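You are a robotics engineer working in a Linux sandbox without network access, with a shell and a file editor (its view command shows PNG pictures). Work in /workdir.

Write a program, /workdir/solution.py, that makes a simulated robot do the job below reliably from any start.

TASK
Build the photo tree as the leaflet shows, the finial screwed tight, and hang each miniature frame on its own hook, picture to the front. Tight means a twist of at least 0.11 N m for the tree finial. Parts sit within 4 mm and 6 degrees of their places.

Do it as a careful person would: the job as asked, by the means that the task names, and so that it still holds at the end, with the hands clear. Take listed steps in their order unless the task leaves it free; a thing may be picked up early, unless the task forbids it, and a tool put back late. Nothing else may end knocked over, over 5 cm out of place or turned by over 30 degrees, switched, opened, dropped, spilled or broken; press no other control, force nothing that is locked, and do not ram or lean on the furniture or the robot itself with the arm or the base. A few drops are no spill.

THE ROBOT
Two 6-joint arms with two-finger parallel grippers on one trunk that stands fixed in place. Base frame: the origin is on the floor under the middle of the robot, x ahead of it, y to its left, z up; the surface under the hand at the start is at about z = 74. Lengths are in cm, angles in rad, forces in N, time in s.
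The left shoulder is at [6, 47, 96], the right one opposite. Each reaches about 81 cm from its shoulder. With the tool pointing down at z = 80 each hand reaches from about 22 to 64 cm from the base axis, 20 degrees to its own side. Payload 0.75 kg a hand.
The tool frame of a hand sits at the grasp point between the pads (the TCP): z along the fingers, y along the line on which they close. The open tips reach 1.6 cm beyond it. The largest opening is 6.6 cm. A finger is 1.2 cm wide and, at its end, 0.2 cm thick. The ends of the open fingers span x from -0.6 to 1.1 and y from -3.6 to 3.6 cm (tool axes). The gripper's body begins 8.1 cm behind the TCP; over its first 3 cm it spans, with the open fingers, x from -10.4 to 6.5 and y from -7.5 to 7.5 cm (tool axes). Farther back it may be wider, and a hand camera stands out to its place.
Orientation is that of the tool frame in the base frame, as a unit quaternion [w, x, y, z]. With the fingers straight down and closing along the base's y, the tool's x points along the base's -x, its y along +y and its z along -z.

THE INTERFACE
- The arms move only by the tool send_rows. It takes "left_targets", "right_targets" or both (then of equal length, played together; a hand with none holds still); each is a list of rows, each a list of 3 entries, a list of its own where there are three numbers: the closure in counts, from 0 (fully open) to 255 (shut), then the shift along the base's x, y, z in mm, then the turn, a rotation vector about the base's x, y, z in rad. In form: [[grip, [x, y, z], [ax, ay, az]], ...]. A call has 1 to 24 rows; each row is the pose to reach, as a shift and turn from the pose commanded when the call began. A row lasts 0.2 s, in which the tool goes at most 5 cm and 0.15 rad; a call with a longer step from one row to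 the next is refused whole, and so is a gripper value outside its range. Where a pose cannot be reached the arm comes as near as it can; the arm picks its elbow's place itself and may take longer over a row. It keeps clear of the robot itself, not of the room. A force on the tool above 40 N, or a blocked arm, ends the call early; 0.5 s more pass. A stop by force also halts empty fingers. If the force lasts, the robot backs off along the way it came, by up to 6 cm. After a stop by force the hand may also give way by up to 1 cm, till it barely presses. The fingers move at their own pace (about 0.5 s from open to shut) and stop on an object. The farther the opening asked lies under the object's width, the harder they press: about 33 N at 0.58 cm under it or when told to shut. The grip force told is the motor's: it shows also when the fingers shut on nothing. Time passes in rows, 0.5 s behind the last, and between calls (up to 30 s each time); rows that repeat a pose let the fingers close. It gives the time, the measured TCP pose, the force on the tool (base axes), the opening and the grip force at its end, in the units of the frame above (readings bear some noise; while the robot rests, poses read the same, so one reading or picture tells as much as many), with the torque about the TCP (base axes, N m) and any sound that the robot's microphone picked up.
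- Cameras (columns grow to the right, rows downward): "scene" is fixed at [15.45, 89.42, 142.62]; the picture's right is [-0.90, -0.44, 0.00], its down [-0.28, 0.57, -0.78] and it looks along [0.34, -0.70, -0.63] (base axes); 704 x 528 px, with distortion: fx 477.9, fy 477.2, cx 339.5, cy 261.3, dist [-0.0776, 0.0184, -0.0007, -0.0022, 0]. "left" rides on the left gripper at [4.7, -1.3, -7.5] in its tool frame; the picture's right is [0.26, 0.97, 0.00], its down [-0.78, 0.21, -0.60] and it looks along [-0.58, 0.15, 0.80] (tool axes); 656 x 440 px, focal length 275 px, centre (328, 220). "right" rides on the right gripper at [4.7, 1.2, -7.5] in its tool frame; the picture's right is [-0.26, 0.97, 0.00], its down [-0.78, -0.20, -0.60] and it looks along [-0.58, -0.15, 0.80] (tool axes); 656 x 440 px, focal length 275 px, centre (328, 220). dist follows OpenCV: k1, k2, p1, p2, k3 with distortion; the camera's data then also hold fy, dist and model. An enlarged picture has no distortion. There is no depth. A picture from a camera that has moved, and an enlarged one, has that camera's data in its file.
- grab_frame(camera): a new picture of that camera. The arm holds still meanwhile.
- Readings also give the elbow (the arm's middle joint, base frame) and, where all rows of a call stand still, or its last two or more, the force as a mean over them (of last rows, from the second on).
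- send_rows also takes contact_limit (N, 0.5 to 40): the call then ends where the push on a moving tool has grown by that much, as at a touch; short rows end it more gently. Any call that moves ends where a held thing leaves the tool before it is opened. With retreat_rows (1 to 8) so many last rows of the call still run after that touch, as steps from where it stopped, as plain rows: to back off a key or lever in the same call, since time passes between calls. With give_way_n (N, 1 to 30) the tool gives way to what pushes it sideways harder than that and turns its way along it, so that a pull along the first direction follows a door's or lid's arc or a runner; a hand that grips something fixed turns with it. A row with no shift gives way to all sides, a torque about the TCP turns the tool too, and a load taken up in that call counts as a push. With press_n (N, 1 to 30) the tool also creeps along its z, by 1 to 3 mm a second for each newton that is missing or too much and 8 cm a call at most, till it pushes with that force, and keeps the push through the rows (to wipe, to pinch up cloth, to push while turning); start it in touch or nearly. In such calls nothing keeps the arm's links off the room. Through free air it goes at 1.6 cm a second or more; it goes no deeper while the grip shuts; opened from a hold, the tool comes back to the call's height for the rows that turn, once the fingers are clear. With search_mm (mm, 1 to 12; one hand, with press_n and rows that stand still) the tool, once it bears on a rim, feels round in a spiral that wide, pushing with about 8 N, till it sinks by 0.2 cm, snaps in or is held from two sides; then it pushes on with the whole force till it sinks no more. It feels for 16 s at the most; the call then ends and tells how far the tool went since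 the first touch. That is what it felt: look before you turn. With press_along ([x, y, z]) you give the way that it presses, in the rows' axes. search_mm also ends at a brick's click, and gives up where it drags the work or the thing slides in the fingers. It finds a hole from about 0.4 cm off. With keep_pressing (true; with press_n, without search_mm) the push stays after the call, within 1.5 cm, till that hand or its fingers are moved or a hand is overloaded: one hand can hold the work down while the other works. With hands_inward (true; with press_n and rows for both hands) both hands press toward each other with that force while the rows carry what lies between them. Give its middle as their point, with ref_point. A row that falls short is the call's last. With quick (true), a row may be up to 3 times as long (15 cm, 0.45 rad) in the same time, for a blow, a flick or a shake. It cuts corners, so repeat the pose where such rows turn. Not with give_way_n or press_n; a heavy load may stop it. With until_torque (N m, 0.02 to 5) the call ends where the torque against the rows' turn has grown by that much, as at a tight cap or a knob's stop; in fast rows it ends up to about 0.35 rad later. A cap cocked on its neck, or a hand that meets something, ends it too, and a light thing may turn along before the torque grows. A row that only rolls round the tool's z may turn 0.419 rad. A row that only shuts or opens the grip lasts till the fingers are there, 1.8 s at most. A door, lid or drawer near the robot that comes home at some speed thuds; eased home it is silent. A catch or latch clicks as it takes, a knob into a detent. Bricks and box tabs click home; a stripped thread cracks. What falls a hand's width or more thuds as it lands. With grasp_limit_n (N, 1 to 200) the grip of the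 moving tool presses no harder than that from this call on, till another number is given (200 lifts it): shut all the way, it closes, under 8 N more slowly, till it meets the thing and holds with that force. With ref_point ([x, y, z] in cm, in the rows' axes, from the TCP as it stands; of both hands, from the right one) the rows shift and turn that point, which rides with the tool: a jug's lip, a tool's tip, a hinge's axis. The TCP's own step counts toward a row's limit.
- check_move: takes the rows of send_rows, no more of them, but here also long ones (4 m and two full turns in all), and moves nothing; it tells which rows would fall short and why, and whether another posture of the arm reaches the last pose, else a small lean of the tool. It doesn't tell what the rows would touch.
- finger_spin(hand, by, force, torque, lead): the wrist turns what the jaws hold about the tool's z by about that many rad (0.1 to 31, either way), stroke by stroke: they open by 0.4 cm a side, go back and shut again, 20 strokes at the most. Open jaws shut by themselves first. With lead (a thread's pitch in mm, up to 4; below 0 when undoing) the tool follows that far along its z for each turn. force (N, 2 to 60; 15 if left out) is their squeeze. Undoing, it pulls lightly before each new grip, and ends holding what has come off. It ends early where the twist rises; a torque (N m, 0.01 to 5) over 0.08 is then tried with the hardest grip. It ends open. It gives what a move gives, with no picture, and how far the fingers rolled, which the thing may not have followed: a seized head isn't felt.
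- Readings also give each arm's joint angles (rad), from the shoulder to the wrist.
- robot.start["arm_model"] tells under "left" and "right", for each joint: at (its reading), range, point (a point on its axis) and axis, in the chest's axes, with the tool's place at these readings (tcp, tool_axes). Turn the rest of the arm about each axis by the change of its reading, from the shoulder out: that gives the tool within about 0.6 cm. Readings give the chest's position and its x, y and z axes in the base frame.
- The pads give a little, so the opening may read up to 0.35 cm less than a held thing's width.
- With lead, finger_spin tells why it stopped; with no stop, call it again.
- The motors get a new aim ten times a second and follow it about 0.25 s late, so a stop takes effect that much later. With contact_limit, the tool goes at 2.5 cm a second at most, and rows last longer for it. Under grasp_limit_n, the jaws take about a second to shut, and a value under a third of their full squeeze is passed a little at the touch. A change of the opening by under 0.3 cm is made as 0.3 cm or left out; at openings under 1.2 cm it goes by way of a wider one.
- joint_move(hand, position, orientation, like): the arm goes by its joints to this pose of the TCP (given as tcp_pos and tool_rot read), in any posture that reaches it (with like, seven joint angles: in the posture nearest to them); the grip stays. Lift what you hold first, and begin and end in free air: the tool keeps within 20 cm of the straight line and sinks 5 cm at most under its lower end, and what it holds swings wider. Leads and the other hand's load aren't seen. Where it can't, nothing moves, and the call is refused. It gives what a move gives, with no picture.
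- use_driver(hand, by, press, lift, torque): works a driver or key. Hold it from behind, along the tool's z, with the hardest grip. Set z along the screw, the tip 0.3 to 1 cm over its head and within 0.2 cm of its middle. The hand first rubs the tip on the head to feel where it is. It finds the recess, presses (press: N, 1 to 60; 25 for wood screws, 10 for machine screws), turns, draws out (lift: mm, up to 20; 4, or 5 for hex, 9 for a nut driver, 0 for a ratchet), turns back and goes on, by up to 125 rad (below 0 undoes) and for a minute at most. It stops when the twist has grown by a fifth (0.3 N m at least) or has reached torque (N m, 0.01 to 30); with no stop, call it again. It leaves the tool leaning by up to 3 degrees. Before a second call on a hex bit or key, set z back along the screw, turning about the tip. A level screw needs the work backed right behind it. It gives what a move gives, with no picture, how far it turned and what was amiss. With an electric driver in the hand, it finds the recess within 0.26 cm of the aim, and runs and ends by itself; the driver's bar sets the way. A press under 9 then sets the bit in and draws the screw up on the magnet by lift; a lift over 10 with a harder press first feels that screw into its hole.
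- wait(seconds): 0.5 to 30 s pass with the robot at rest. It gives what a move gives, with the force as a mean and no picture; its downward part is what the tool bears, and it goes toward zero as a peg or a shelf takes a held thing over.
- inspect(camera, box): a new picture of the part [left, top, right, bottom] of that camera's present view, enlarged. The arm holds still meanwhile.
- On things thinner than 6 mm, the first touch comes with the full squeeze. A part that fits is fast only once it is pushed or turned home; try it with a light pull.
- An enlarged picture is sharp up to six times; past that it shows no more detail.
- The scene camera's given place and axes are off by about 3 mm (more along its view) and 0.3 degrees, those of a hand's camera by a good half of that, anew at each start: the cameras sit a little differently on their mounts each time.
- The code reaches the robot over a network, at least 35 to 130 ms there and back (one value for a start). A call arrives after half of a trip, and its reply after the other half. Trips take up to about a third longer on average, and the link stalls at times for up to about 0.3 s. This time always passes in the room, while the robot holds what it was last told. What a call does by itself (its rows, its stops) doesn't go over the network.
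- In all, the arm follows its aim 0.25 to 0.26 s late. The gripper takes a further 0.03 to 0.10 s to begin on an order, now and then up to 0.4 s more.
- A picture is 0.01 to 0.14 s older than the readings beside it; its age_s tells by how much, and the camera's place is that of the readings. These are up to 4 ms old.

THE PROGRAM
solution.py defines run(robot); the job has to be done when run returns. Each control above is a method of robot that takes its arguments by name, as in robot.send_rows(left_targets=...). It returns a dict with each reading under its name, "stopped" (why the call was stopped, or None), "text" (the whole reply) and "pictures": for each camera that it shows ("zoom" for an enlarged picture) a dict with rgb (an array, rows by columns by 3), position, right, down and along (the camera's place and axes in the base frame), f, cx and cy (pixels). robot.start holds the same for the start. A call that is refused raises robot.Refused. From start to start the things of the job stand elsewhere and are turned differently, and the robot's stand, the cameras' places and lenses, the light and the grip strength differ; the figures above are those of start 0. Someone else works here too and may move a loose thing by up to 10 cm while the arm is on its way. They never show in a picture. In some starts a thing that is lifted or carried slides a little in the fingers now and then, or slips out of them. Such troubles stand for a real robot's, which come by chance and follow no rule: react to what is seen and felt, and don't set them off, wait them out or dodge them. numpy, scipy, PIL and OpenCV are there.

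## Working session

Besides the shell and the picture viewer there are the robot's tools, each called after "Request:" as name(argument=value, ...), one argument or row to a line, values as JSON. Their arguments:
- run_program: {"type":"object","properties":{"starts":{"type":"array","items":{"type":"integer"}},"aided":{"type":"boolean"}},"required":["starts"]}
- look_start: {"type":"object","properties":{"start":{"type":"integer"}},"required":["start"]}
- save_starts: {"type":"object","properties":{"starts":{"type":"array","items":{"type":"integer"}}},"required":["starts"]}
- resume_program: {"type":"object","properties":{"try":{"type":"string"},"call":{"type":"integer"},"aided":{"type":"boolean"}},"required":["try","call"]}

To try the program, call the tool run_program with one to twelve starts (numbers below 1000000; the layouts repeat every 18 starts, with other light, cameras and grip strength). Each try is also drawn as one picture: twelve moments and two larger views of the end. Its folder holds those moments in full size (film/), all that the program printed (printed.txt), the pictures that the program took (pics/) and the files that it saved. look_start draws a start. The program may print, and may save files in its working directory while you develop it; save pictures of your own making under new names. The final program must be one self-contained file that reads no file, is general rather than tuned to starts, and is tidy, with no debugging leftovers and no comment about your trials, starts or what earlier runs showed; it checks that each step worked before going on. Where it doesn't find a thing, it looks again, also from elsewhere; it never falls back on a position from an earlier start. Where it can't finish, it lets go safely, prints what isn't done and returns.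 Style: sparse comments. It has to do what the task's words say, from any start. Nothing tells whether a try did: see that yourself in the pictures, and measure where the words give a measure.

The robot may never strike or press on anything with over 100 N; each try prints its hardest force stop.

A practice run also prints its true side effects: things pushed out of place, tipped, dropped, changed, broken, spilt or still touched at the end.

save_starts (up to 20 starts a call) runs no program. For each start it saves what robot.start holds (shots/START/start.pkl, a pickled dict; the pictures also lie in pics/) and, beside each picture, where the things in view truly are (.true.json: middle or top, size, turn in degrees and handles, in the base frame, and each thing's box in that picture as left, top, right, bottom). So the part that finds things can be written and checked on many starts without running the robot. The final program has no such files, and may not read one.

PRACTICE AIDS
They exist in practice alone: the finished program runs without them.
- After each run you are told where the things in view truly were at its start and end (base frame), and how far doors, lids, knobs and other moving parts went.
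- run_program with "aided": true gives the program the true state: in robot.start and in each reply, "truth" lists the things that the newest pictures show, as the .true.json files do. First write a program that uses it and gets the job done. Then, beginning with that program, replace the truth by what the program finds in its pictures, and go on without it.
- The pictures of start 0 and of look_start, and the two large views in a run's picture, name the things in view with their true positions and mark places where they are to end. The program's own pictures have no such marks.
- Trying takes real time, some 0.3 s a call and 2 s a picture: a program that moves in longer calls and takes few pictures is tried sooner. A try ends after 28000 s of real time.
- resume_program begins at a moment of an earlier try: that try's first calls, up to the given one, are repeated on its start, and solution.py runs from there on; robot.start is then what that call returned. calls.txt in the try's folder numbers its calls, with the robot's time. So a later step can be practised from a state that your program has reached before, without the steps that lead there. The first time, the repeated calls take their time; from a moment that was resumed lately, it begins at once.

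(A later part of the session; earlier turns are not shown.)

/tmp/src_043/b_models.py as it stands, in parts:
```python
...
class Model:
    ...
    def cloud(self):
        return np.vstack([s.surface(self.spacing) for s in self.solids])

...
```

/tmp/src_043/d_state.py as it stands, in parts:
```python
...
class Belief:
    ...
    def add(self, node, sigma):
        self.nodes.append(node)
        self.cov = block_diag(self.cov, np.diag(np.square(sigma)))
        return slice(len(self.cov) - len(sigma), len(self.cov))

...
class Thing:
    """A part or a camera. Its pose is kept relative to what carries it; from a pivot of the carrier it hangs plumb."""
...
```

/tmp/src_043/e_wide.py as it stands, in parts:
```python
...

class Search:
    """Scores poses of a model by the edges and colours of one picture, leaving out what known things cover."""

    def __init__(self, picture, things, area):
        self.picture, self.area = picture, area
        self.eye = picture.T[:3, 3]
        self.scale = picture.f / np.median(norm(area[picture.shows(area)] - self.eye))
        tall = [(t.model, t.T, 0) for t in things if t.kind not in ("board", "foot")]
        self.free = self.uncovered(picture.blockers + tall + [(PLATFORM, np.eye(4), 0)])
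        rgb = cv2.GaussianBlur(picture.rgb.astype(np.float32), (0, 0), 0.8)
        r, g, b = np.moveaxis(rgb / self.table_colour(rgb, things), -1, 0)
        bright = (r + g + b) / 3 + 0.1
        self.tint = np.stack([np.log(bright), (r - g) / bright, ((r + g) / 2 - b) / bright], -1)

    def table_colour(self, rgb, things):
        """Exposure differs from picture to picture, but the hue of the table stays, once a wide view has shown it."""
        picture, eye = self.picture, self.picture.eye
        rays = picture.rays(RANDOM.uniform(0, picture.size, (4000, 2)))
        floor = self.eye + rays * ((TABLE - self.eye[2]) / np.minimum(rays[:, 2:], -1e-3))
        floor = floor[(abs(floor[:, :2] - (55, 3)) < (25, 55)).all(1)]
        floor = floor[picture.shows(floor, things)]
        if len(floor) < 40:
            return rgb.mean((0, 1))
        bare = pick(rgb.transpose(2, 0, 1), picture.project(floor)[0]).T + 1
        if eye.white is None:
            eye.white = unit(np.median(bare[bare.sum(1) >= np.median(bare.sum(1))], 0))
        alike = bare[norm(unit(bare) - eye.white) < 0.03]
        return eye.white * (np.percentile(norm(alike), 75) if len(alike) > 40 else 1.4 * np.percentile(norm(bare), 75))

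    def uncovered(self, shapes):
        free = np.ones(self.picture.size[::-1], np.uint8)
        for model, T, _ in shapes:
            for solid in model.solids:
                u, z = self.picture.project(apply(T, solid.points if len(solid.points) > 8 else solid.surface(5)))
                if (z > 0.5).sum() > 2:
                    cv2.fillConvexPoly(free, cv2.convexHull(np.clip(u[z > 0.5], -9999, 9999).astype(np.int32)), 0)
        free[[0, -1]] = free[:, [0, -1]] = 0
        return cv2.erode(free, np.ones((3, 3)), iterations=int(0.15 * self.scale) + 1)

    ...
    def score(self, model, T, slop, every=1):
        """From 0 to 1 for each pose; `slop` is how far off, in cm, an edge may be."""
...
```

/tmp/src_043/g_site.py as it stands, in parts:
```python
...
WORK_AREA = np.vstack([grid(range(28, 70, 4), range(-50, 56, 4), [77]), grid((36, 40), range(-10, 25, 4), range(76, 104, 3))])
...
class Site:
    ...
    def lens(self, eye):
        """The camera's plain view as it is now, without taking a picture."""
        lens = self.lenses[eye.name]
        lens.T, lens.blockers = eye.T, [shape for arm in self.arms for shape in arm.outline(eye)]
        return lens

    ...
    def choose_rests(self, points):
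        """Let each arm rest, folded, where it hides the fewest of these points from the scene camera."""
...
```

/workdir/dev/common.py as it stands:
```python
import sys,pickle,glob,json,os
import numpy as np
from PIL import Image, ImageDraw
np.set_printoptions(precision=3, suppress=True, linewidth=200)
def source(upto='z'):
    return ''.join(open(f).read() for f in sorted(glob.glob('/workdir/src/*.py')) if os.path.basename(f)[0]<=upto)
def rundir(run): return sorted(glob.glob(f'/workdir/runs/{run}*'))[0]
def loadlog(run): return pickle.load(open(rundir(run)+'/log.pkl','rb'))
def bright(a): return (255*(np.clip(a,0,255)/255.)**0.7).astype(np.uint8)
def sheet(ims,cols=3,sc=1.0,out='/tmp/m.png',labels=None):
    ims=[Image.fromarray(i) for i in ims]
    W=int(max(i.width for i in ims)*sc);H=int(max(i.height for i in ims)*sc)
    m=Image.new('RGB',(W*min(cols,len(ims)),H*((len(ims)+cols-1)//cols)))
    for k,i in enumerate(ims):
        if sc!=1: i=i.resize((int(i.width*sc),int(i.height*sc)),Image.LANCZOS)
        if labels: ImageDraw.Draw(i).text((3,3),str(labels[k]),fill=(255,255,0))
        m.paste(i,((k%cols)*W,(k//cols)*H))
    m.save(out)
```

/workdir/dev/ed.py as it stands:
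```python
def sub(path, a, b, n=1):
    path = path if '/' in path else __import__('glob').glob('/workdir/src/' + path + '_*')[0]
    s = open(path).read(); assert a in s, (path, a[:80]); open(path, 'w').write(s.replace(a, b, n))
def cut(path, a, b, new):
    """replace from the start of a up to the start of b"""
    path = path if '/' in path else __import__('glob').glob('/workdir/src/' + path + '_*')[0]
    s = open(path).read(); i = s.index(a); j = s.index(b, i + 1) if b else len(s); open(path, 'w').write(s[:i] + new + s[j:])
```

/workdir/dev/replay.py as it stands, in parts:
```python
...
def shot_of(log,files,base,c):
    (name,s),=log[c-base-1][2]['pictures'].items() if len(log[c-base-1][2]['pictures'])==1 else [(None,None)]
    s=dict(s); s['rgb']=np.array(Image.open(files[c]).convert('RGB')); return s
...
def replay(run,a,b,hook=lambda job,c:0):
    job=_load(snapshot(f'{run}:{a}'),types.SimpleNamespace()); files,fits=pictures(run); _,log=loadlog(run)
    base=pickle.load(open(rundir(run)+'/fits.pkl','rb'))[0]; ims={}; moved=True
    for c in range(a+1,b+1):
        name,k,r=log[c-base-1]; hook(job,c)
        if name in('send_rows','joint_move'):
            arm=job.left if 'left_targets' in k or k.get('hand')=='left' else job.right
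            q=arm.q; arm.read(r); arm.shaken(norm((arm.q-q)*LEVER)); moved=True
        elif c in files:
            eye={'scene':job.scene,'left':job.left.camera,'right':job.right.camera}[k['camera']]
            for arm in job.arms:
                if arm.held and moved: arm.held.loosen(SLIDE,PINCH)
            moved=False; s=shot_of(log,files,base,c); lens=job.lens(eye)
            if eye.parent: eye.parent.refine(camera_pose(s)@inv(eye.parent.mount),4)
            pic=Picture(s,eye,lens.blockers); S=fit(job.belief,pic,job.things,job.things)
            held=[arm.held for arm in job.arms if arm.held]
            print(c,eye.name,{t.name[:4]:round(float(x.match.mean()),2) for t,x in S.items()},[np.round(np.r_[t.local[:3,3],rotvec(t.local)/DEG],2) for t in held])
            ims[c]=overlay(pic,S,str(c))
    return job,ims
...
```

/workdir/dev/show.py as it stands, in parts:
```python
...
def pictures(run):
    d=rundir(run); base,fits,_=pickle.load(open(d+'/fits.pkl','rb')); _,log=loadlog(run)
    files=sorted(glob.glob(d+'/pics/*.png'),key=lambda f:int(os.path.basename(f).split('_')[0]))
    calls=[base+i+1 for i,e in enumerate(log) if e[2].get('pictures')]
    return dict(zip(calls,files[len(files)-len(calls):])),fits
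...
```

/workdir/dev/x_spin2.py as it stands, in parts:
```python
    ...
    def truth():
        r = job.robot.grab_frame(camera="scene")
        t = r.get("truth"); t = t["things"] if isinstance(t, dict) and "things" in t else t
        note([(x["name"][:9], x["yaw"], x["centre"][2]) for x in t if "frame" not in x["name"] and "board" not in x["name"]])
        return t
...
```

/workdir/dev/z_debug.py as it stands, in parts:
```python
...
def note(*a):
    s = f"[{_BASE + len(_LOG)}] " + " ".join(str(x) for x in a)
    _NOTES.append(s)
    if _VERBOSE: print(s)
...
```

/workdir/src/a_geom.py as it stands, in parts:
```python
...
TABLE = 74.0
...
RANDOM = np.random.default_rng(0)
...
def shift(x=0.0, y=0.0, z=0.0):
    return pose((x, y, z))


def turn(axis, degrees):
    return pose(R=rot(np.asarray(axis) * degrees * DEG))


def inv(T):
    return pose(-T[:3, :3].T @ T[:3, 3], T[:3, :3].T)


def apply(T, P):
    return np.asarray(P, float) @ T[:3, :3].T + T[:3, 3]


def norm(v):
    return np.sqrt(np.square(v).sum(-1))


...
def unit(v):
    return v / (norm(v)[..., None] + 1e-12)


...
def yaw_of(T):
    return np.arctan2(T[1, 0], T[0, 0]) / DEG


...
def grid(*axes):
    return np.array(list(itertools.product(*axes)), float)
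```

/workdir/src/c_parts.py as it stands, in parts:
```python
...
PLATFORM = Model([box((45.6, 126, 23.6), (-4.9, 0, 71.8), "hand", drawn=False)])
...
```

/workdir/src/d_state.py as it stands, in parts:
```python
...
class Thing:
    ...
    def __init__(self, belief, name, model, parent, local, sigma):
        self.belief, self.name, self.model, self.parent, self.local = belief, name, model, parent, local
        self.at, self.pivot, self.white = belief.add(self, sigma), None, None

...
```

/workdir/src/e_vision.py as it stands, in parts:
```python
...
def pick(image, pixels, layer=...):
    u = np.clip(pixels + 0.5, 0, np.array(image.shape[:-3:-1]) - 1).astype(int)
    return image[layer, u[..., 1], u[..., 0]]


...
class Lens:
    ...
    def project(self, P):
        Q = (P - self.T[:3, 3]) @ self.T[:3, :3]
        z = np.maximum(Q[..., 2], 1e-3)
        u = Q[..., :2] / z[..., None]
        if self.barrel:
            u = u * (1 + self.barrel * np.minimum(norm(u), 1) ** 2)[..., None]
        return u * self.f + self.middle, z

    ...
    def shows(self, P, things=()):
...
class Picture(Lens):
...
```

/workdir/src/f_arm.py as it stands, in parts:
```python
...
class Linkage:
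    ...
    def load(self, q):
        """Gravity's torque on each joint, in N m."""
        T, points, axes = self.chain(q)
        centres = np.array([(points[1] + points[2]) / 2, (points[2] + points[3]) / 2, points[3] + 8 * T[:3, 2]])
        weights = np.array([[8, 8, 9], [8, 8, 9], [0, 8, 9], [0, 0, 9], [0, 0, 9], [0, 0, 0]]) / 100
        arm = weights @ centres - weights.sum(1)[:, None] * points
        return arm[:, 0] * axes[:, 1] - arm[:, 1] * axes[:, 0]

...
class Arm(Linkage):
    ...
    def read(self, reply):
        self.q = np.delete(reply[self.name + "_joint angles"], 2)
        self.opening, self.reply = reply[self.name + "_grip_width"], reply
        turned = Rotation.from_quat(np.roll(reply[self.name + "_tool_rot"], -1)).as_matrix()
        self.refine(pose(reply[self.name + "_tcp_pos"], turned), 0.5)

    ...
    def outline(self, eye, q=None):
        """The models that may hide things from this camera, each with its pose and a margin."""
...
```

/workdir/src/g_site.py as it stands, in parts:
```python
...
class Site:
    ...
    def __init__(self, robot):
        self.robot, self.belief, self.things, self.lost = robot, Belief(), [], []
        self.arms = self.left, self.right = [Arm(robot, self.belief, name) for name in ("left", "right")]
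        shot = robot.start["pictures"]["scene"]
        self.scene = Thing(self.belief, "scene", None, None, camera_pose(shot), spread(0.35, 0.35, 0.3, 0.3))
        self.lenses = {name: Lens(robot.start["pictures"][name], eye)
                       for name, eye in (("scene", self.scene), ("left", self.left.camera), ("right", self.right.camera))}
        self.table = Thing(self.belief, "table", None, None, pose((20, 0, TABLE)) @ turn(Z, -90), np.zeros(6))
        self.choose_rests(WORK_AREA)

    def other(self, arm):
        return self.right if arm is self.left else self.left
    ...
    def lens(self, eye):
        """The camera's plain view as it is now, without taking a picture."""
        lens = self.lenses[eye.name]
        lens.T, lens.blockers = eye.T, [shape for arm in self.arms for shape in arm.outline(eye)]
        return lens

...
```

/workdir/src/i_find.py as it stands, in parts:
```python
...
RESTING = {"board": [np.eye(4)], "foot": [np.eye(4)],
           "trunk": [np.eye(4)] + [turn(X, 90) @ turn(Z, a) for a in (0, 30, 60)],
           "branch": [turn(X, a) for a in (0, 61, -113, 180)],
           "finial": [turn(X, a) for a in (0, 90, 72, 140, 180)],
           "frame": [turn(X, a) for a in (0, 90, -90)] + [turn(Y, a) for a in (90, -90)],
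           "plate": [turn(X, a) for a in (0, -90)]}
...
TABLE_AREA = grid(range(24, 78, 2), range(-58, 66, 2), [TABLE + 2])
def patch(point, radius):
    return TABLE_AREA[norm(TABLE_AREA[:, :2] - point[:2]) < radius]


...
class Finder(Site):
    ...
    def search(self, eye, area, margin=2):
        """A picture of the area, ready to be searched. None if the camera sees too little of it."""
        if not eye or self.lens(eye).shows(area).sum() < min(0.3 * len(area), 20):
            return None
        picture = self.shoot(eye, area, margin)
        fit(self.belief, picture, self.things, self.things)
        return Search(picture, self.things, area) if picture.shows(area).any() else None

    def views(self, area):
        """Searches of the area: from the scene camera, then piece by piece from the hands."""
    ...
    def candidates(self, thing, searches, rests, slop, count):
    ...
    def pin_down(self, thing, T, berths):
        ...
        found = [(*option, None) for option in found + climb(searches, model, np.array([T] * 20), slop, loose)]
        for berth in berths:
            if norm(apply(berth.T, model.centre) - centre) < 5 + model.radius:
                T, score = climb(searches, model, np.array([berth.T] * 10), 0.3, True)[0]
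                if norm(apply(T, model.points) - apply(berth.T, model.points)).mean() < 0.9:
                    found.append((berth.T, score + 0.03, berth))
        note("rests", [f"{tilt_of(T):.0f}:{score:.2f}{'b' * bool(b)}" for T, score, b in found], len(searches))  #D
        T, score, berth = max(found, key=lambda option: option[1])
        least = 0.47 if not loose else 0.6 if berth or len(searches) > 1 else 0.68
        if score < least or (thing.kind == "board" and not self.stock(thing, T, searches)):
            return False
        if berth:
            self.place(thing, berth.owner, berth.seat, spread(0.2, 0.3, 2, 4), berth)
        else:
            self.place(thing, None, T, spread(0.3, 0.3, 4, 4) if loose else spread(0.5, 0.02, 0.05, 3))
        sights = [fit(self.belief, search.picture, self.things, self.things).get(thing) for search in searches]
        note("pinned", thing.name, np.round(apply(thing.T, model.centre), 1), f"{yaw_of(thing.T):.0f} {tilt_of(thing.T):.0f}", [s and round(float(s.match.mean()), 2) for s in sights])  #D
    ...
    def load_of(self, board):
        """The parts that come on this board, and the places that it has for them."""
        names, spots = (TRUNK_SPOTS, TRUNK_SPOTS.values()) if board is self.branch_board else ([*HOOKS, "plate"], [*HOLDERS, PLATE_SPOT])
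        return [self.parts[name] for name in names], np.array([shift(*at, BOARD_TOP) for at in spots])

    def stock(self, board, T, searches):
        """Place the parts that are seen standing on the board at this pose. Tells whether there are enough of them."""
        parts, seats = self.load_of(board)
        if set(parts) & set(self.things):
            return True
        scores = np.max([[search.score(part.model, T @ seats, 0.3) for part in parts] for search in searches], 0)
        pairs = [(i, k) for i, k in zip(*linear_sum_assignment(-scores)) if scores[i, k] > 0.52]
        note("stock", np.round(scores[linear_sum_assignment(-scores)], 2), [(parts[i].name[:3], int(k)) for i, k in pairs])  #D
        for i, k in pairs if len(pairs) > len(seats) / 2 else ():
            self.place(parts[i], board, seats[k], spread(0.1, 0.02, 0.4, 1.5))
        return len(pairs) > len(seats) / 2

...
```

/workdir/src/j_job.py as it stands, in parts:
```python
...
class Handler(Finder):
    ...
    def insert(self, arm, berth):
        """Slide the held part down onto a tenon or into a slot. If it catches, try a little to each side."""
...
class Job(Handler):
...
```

```bash
cd /workdir && cat > /tmp/wh.py <<'E'
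import sys,types; sys.path.insert(0,'/workdir/dev')
from replay import *
starts={}
for k in range(36): starts[k]=pickle.load(open(f'/workdir/shots/{k}/start.pkl','rb'))
for d in sorted(glob.glob('/workdir/runs/04[236]_*')):
    starts[int(d.split('start')[1])]=pickle.load(open(d+'/log.pkl','rb'))[0]
for k,st in sorted(starts.items()):
    job=Job(types.SimpleNamespace(start=st)); row=[]
    for eye in (job.scene,job.left.camera,job.right.camera):
        p=Picture(st['pictures'][eye.name],eye,job.lens(eye).blockers+[(PLATFORM,np.eye(4),0)])
        A=grid(np.arange(28,75,1),np.arange(-52,58,1),[TABLE]); A=A[p.shows(A)]
        rgb=cv2.GaussianBlur(p.rgb.astype(np.float32),(0,0),0.8)
        bare=pick(rgb.transpose(2,0,1),p.project(A)[0]).T+1
        w=unit(np.median(bare[bare.sum(1)>=np.median(bare.sum(1))],0))
        if eye is job.scene: w0=w
        row.append(f"{len(A):4d} {np.round(w if eye is job.scene else w-w0,3)} {(norm(unit(bare)-w)<0.03).mean():.2f}")
    print(k,' | '.join(row))
E
python3 /tmp/wh.py
```

```text
0 5094 [0.61 0.61 0.51] 0.54 | 2520 [-0.  0.  0.] 0.67 | 2297 [-0.03  0.01  0.02] 0.61
1 3693 [0.61 0.61 0.5 ] 0.50 | 2470 [ 0.01 -0.01 -0.  ] 0.63 | 2144 [-0.01 -0.01  0.03] 0.50
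2 3297 [0.58 0.62 0.54] 0.45 | 2235 [ 0.02 -0.01 -0.01] 0.66 | 2002 [ 0.03 -0.01 -0.02] 0.56
3 3610 [0.62 0.6  0.51] 0.54 | 2315 [-0.02  0.01  0.01] 0.67 | 2521 [-0.01 -0.    0.02] 0.51
4 3645 [0.59 0.62 0.53] 0.55 | 2064 [ 0. -0. -0.] 0.70 | 1581 [-0.01 -0.01  0.01] 0.44
5 3762 [0.6  0.61 0.52] 0.54 | 2417 [ 0.01 -0.   -0.01] 0.65 | 1831 [-0.01 -0.01  0.03] 0.44
6 4174 [0.6  0.61 0.52] 0.57 |  417 [ 0.01 -0.   -0.  ] 0.71 | 1741 [-0.   -0.    0.01] 0.49
7 3404 [0.58 0.6  0.55] 0.62 | 2455 [ 0.03 -0.   -0.03] 0.68 | 2420 [ 0.01 -0.   -0.01] 0.54
8 3754 [0.59 0.6  0.54] 0.55 | 2506 [ 0.01 -0.   -0.01] 0.60 | 1920 [-0.01 -0.01  0.03] 0.42
9 3435 [0.61 0.6  0.52] 0.52 | 2594 [-0.01 -0.    0.01] 0.69 | 1892 [ 0.01 -0.01  0.  ] 0.41
10 3415 [0.59 0.6  0.54] 0.44 | 2478 [-0.  0. -0.] 0.69 | 1932 [-0.01  0.    0.01] 0.52
11 4261 [0.6  0.62 0.51] 0.57 | 2301 [ 0.05 -0.01 -0.05] 0.67 | 2387 [-0.02  0.    0.02] 0.52
12 4551 [0.62 0.6  0.5 ] 0.56 | 2082 [-0.   -0.01  0.01] 0.56 |  298 [-0.01 -0.    0.02] 0.66
13 3321 [0.62 0.6  0.51] 0.52 | 2604 [-0.04  0.01  0.04] 0.67 | 1625 [ 0.   -0.01  0.01] 0.50
14 4576 [0.57 0.61 0.55] 0.55 | 2428 [-0.01 -0.    0.01] 0.57 |  244 [ 0.01 -0.   -0.01] 0.58
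15 3413 [0.61 0.61 0.51] 0.51 | 2638 [-0.02  0.    0.02] 0.62 | 1503 [-0.01 -0.    0.01] 0.46
16 3446 [0.6  0.61 0.52] 0.40 | 1747 [ 0.    0.   -0.01] 0.58 | 2251 [ 0.01  0.   -0.02] 0.60
17 3964 [0.59 0.61 0.53] 0.49 | 2019 [ 0.02 -0.   -0.02] 0.59 | 2209 [ 0.   -0.01  0.  ] 0.60
18 4660 [0.61 0.6  0.51] 0.52 | 2604 [-0.02  0.01  0.02] 0.69 | 2526 [-0.02  0.    0.01] 0.57
19 3482 [0.58 0.6  0.54] 0.49 | 2427 [ 0.01  0.   -0.01] 0.64 | 2201 [-0.01 -0.    0.02] 0.53
20 3124 [0.6  0.61 0.51] 0.46 | 2063 [ 0. -0.  0.] 0.70 | 1867 [-0.01 -0.01  0.02] 0.53
21 3267 [0.6  0.61 0.52] 0.50 | 2323 [-0. -0.  0.] 0.67 | 2168 [-0.01 -0.01  0.02] 0.41
22 3489 [0.61 0.6  0.51] 0.50 | 2073 [ 0.01  0.   -0.01] 0.69 | 1592 [-0.01 -0.01  0.03] 0.41
23 4075 [0.6  0.61 0.52] 0.51 | 2497 [ 0.01 -0.   -0.01] 0.64 | 2360 [ 0.01 -0.   -0.01] 0.57
24 3729 [0.63 0.61 0.48] 0.52 |  351 [-0.02  0.    0.02] 0.75 | 1972 [-0.  0.  0.] 0.54
25 3889 [0.58 0.61 0.55] 0.49 | 2544 [ 0.03 -0.01 -0.02] 0.67 | 2411 [-0.   -0.01  0.01] 0.55
26 5170 [0.61 0.61 0.51] 0.48 | 2365 [-0.01  0.    0.01] 0.61 | 2258 [-0.   -0.01  0.02] 0.41
27 3354 [0.65 0.59 0.48] 0.48 | 2627 [-0.03  0.01  0.02] 0.69 | 1915 [-0.05  0.01  0.04] 0.49
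28 3294 [0.62 0.6  0.51] 0.44 | 2406 [-0.02  0.    0.02] 0.70 | 1836 [-0.04  0.01  0.04] 0.43
29 3419 [0.61 0.61 0.51] 0.46 | 2270 [ 0.01  0.   -0.01] 0.67 | 2160 [-0.01 -0.    0.02] 0.57
30 3650 [0.61 0.6  0.52] 0.52 | 2132 [-0.02  0.01  0.01] 0.55 |  285 [-0.03  0.    0.03] 0.63
31 2572 [0.63 0.61 0.48] 0.42 | 2617 [-0.  0.  0.] 0.67 | 2042 [-0.01  0.01  0.01] 0.65
32 3036 [0.6  0.6  0.53] 0.46 | 2295 [-0.02  0.    0.02] 0.60 | 1423 [-0.01  0.    0.01] 0.46
33 3747 [0.61 0.6  0.51] 0.54 | 2473 [-0.01  0.01  0.  ] 0.65 | 1530 [-0.01  0.    0.01] 0.47
34 3609 [0.59 0.61 0.53] 0.50 | 2507 [ 0.01 -0.   -0.01] 0.63 | 2656 [ 0.01 -0.   -0.  ] 0.57
35 3843 [0.61 0.6  0.51] 0.45 | 2039 [ 0.    0.   -0.01] 0.59 | 2290 [-0. -0.  0.] 0.59
36 3666 [0.6  0.6  0.53] 0.55 | 2333 [ 0.    0.   -0.01] 0.68 | 2319 [ 0.    0.   -0.01] 0.60
37 3338 [0.6  0.59 0.54] 0.42 | 2005 [-0.01  0.01 -0.01] 0.63 | 1977 [-0.04  0.    0.04] 0.39
38 3455 [0.62 0.61 0.5 ] 0.52 | 2457 [-0.02  0.    0.02] 0.66 | 1912 [-0.01  0.    0.01] 0.52
39 3714 [0.6  0.61 0.52] 0.58 | 1378 [ 0.  0. -0.] 0.55 | 2619 [-0.01  0.    0.01] 0.52
40 4097 [0.59 0.6  0.55] 0.53 | 2055 [-0.01  0.01  0.  ] 0.70 | 1567 [-0.02 -0.    0.02] 0.42
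41 3953 [0.61 0.6  0.52] 0.57 | 2325 [ 0. -0. -0.] 0.66 |  134 [-0.02 -0.    0.03] 0.80
42 4302 [0.57 0.61 0.55] 0.55 |  520 [ 0.03 -0.01 -0.02] 0.64 | 2092 [ 0.02 -0.   -0.02] 0.58
43 3610 [0.62 0.6  0.51] 0.48 | 2650 [-0.02  0.    0.02] 0.67 | 2391 [ 0.01 -0.01 -0.  ] 0.55
44 3808 [0.57 0.61 0.55] 0.48 | 2204 [-0.01 -0.    0.01] 0.59 | 2231 [-0.   -0.    0.01] 0.50
45 3288 [0.58 0.61 0.54] 0.46 | 2331 [-0.01  0.    0.01] 0.71 | 2038 [-0.02  0.    0.02] 0.61
46 3814 [0.6  0.6  0.53] 0.49 | 2308 [ 0.05 -0.02 -0.04] 0.72 | 2308 [ 0.   -0.01  0.  ] 0.64
47 3112 [0.58 0.61 0.54] 0.58 | 2342 [ 0. -0. -0.] 0.64 | 1243 [ 0.01 -0.01 -0.  ] 0.44
48 3857 [0.62 0.61 0.5 ] 0.53 | 2441 [-0.05  0.01  0.04] 0.55 |  349 [-0.02  0.    0.02] 0.67
49 3022 [0.61 0.6  0.51] 0.48 | 2266 [-0.02  0.01  0.  ] 0.72 | 1424 [-0.02  0.    0.01] 0.41
50 3252 [0.62 0.61 0.5 ] 0.51 | 2287 [-0.01 -0.    0.01] 0.60 | 1661 [-0.01  0.    0.01] 0.52
51 3481 [0.59 0.61 0.53] 0.51 | 2489 [-0.02  0.    0.02] 0.64 | 1401 [-0.02 -0.    0.03] 0.41
52 3423 [0.58 0.6  0.55] 0.58 | 1870 [-0.  0. -0.] 0.63 | 2472 [-0.02 -0.01  0.02] 0.66
53 3448 [0.61 0.6  0.52] 0.48 | 2363 [ 0.  0. -0.] 0.62 | 2394 [-0.02 -0.    0.03] 0.58
54 3762 [0.59 0.6  0.53] 0.59 | 2540 [-0.04  0.01  0.03] 0.66 | 1937 [-0.01  0.01  0.01] 0.50
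55 3569 [0.59 0.61 0.53] 0.49 | 2326 [ 0.  0. -0.] 0.66 | 1955 [-0.03 -0.    0.04] 0.38
56 3658 [0.64 0.6  0.49] 0.47 | 2510 [ 0.01 -0.   -0.01] 0.65 | 1841 [-0.01  0.    0.01] 0.44
57 4342 [0.62 0.61 0.49] 0.50 | 2327 [ 0.  0. -0.] 0.66 | 2313 [-0.01 -0.    0.01] 0.49
58 3724 [0.56 0.61 0.56] 0.41 | 2063 [ 0.03 -0.   -0.03] 0.69 | 1627 [ 0.   -0.01  0.  ] 0.42
64 3778 [0.59 0.61 0.52] 0.54 | 2465 [ 0.  0. -0.] 0.70 | 2294 [-0.02  0.    0.02] 0.61
66 3824 [0.61 0.6  0.51] 0.56 |  311 [ 0.04 -0.01 -0.03] 0.49 | 2363 [-0.01 -0.    0.01] 0.57
67 3477 [0.58 0.61 0.54] 0.55 | 2606 [-0.   -0.01  0.01] 0.66 | 1941 [ 0.05 -0.02 -0.04] 0.63
68 3842 [0.61 0.6  0.52] 0.58 | 2791 [-0.02  0.01  0.01] 0.58 | 2073 [-0.02  0.01  0.01] 0.60
69 3700 [0.61 0.61 0.51] 0.53 | 2663 [-0.01  0.    0.  ] 0.62 | 1456 [ 0. -0.  0.] 0.46
70 3477 [0.62 0.61 0.5 ] 0.47 | 2077 [ 0.01  0.   -0.02] 0.66 | 2326 [ 0.01 -0.01  0.  ] 0.51
71 3300 [0.6  0.6  0.53] 0.45 | 2163 [ 0.    0.   -0.01] 0.59 | 2424 [-0.03  0.    0.02] 0.54
75 3173 [0.57 0.6  0.56] 0.54 | 2237 [ 0.01 -0.   -0.01] 0.66 | 2392 [ 0.   -0.01  0.01] 0.54
```

```bash
cd /workdir && cp -r src /tmp/src_046 && cat > /tmp/e1.py <<'E'
import sys; sys.path.insert(0,'/workdir/dev')
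from ed import *
W='/workdir/src/e_wide.py'
sub(W,'''class Search:
''','''def table_colours(picture, points, things):
    """The colours at those points of the table top that the picture shows."""
    rgb = cv2.GaussianBlur(picture.rgb.astype(np.float32), (0, 0), 0.8)
    return pick(rgb.transpose(2, 0, 1), picture.project(points[picture.shows(points, things)])[0]).T + 1


def table_hue(picture, things=()):
    """The table's hue as this camera sees it, pooled over its first views."""
    eye = picture.eye
    if len(eye.hues) < 800:
        bare = table_colours(picture, grid(range(28, 75), range(-52, 58), [TABLE]), things)
        eye.hues = np.vstack([eye.hues, unit(bare[np.argsort(bare.sum(1))[len(bare) // 2:]])])
    return unit(np.median(eye.hues, 0)) if len(eye.hues) else unit(np.ones(3))


class Search:
''')
sub(W,'picture.blockers + tall + [(PLATFORM, np.eye(4), 0)])','picture.blockers + tall)')
cut(W,'    def table_colour(self, rgb','    def uncovered','''    def table_colour(self, rgb, things):
        """Exposure differs from picture to picture, but the hue of the table stays."""
        picture, hue = self.picture, table_hue(self.picture, things)
        rays = picture.rays(RANDOM.uniform(0, picture.size, (4000, 2)))
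        floor = self.eye + rays * ((TABLE - self.eye[2]) / np.minimum(rays[:, 2:], -1e-3))
        bare = table_colours(picture, floor[(abs(floor[:, :2] - (55, 3)) < (25, 55)).all(1)], things)
        alike = bare[norm(unit(bare) - hue) < 0.03]
        if len(alike) > 40:
            return hue * np.percentile(norm(alike), 75)
        return hue * 1.4 * np.percentile(norm(bare if len(bare) > 40 else rgb), 75)

''')
sub('d','self.at, self.pivot, self.white = belief.add(self, sigma), None, None','self.at, self.pivot, self.hues = belief.add(self, sigma), None, np.zeros((0, 3))')
sub('g','''lens.T, lens.blockers = eye.T, [shape for arm in self.arms for shape in arm.outline(eye)]''','''lens.T, lens.blockers = eye.T, [(PLATFORM, np.eye(4), 0)] + [shape for arm in self.arms for shape in arm.outline(eye)]''')
sub('g','''        self.choose_rests(WORK_AREA)

''','''        for name, lens in self.lenses.items():
            table_hue(Picture(robot.start["pictures"][name], lens.eye, self.lens(lens.eye).blockers))
        self.choose_rests(WORK_AREA)

''')
sub('i','''        least = 0.47 if''','''        if thing.kind == "board" and not set(self.load_of(thing)[0]) & set(self.things):
            T = self.align(thing, T, searches)
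        least = 0.47 if''')
sub('i','''    def stock(self, board''','''    def align(self, board, T, searches):
        """The pose near T that suits the board and its load best; the board's own edges may be partly hidden."""
        parts, seats = self.load_of(board)
        steps = np.arange(-2, 2.1, 0.4)
        poses = np.array([T @ shift(x, y) @ turn(Z, angle) for x, y, angle in grid(steps, steps, (0, -1.5, 1.5))])
        loads = np.max([search.score(model, (poses[:, None] @ seats).reshape(-1, 4, 4), 0.3, 2)
                        for model in {part.model for part in parts} for search in searches], 0)
        own = np.max([search.score(board.model, poses, 0.3) for search in searches], 0)
        note("align", np.round((inv(T) @ poses[(own + loads.reshape(len(poses), -1).mean(1)).argmax()])[:2, 3], 1))  #D
        return poses[(own + loads.reshape(len(poses), -1).mean(1)).argmax()]

    def stock(self, board''')
E
python3 /tmp/e1.py && cat >> dev/z_debug.py <<'E'
Thing.hues = np.zeros((0, 3))
E
cat > /tmp/r58.py <<'E'
import sys,types,time; sys.path.insert(0,'/workdir/dev')
from replay import *
for run in ['046_start58','046_start64','046_start54','046_start75','043_start43','043_start57']:
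    start,log=loadlog(run); files,fits=pictures(run)
    job=Job(types.SimpleNamespace(start=start)); tr=truth(int(run.split('start')[1])%18)
    c0=next(i+1 for i,l in enumerate(log) if l[0]=='inspect')
    for c in range(1,c0):
        name,k,r=log[c-1]
        if name in('send_rows','joint_move'):
            arm=job.left if 'left_targets' in k or k.get('hand')=='left' else job.right; arm.read(r)
    def pic(c):
        k=log[c-1][1]; eye={'scene':job.scene,'left':job.left.camera,'right':job.right.camera}[k['camera']]
        return Picture(shot_of(log,files,0,c),eye,job.lens(eye).blockers)
    b=job.branch_board; print(run,c0,{k:v for k,v in tr.items() if 'board' in k})
    s7=Search(pic(c0),[],TABLE_AREA)
    for k in range(2):
        f=job.candidates(b,[s7],RESTING['board'],0.5+b.model.radius/20,60000); T=f[0][0]
        s8=Search(pic(c0+1),[],np.vstack([apply(T,b.model.cloud[::9]),patch(T[:3,3],6)]))
        g=job.candidates(b,[s8],RESTING['board'],0.3+b.model.radius/30,12000)[0]
        t=time.time(); A=job.align(b,g[0],[s8]); t=time.time()-t
        parts,seats=job.load_of(b)
        print(np.round(g[0][:3,3],1),round(yaw_of(g[0]),1),round(g[1],2),np.round([s8.score(p.model,g[0]@seats,0.3) for p in parts],2).max(0),'->',np.round(A[:3,3],1),round(yaw_of(A),1),np.round([s8.score(p.model,A@seats,0.3) for p in parts],2).max(0),round(t,2))
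E
python3 /tmp/r58.py
```

```text
046_start58 7 {'miniature board': {'centre': [41.1, -40.0, 74.8], 'yaw': -86.0, 'tilt': 0}}
[38.8 27.4 74. ] -95.9 0.69 [0.76 0.83 0.72] -> [38.8 27.4 74. ] -94.4 [0.85 0.82 0.87] 0.44
[38.7 27.3 74. ] -96.0 0.68 [0.74 0.82 0.69] -> [38.7 27.3 74. ] -94.5 [0.84 0.84 0.86] 0.18
046_start64 7 {'miniature board': {'centre': [44.0, -32.1, 74.8], 'yaw': -95.0, 'tilt': 0}}
[45.9 38.2 74. ] -94.2 0.89 [0.89 0.54 0.84] -> [45.9 38.2 74. ] -94.2 [0.89 0.54 0.84] 0.17
[46.  38.2 74. ] -94.2 0.89 [0.89 0.54 0.84] -> [46.  38.2 74. ] -94.2 [0.89 0.54 0.84] 0.17
046_start54 7 {'miniature board': {'centre': [51.6, -27.2, 74.8], 'yaw': -95.0, 'tilt': 0}}
[50.6 39.6 74. ] -88.3 0.86 [0.78 0.79 0.82] -> [50.6 39.6 74. ] -88.3 [0.78 0.79 0.82] 0.18
[50.6 39.6 74. ] -88.2 0.86 [0.77 0.79 0.81] -> [50.6 39.6 74. ] -88.2 [0.77 0.79 0.81] 0.17
046_start75 7 {'miniature board': {'centre': [44.5, -17.4, 74.8], 'yaw': -96.0, 'tilt': 0}}
[44.5 48.1 74. ] -103.6 0.85 [0.87 0.86 0.86] -> [44.5 48.1 74. ] -103.6 [0.87 0.86 0.86] 0.16
[44.5 48.1 74. ] -103.4 0.85 [0.88 0.87 0.86] -> [44.5 48.1 74. ] -103.4 [0.88 0.87 0.86] 0.17
043_start43 7 {'miniature board': {'centre': [45.0, -29.8, 74.8], 'yaw': -93.0, 'tilt': 0}}
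[45.4 36.2 74. ] -84.5 0.88 [0.88 0.88 0.9 ] -> [45.4 36.2 74. ] -84.5 [0.88 0.88 0.9 ] 0.17
[45.4 36.2 74. ] -84.4 0.88 [0.88 0.88 0.9 ] -> [45.4 36.2 74. ] -84.4 [0.88 0.88 0.9 ] 0.17
043_start57 7 {'miniature board': {'centre': [44.5, -17.4, 74.8], 'yaw': -96.0, 'tilt': 0}}
[44.6 47.8 74. ] -104.1 0.84 [0.9  0.58 0.87] -> [44.6 47.8 74. ] -104.1 [0.9  0.58 0.87] 0.16
[44.7 47.8 74. ] -103.9 0.84 [0.91 0.58 0.87] -> [44.7 47.8 74. ] -103.9 [0.91 0.58 0.87] 0.17
```

```bash
cd /workdir && python3 dev/make.py && python3 -c "import ast;ast.parse(open('solution.py').read())"
```

```text
(no output)
```

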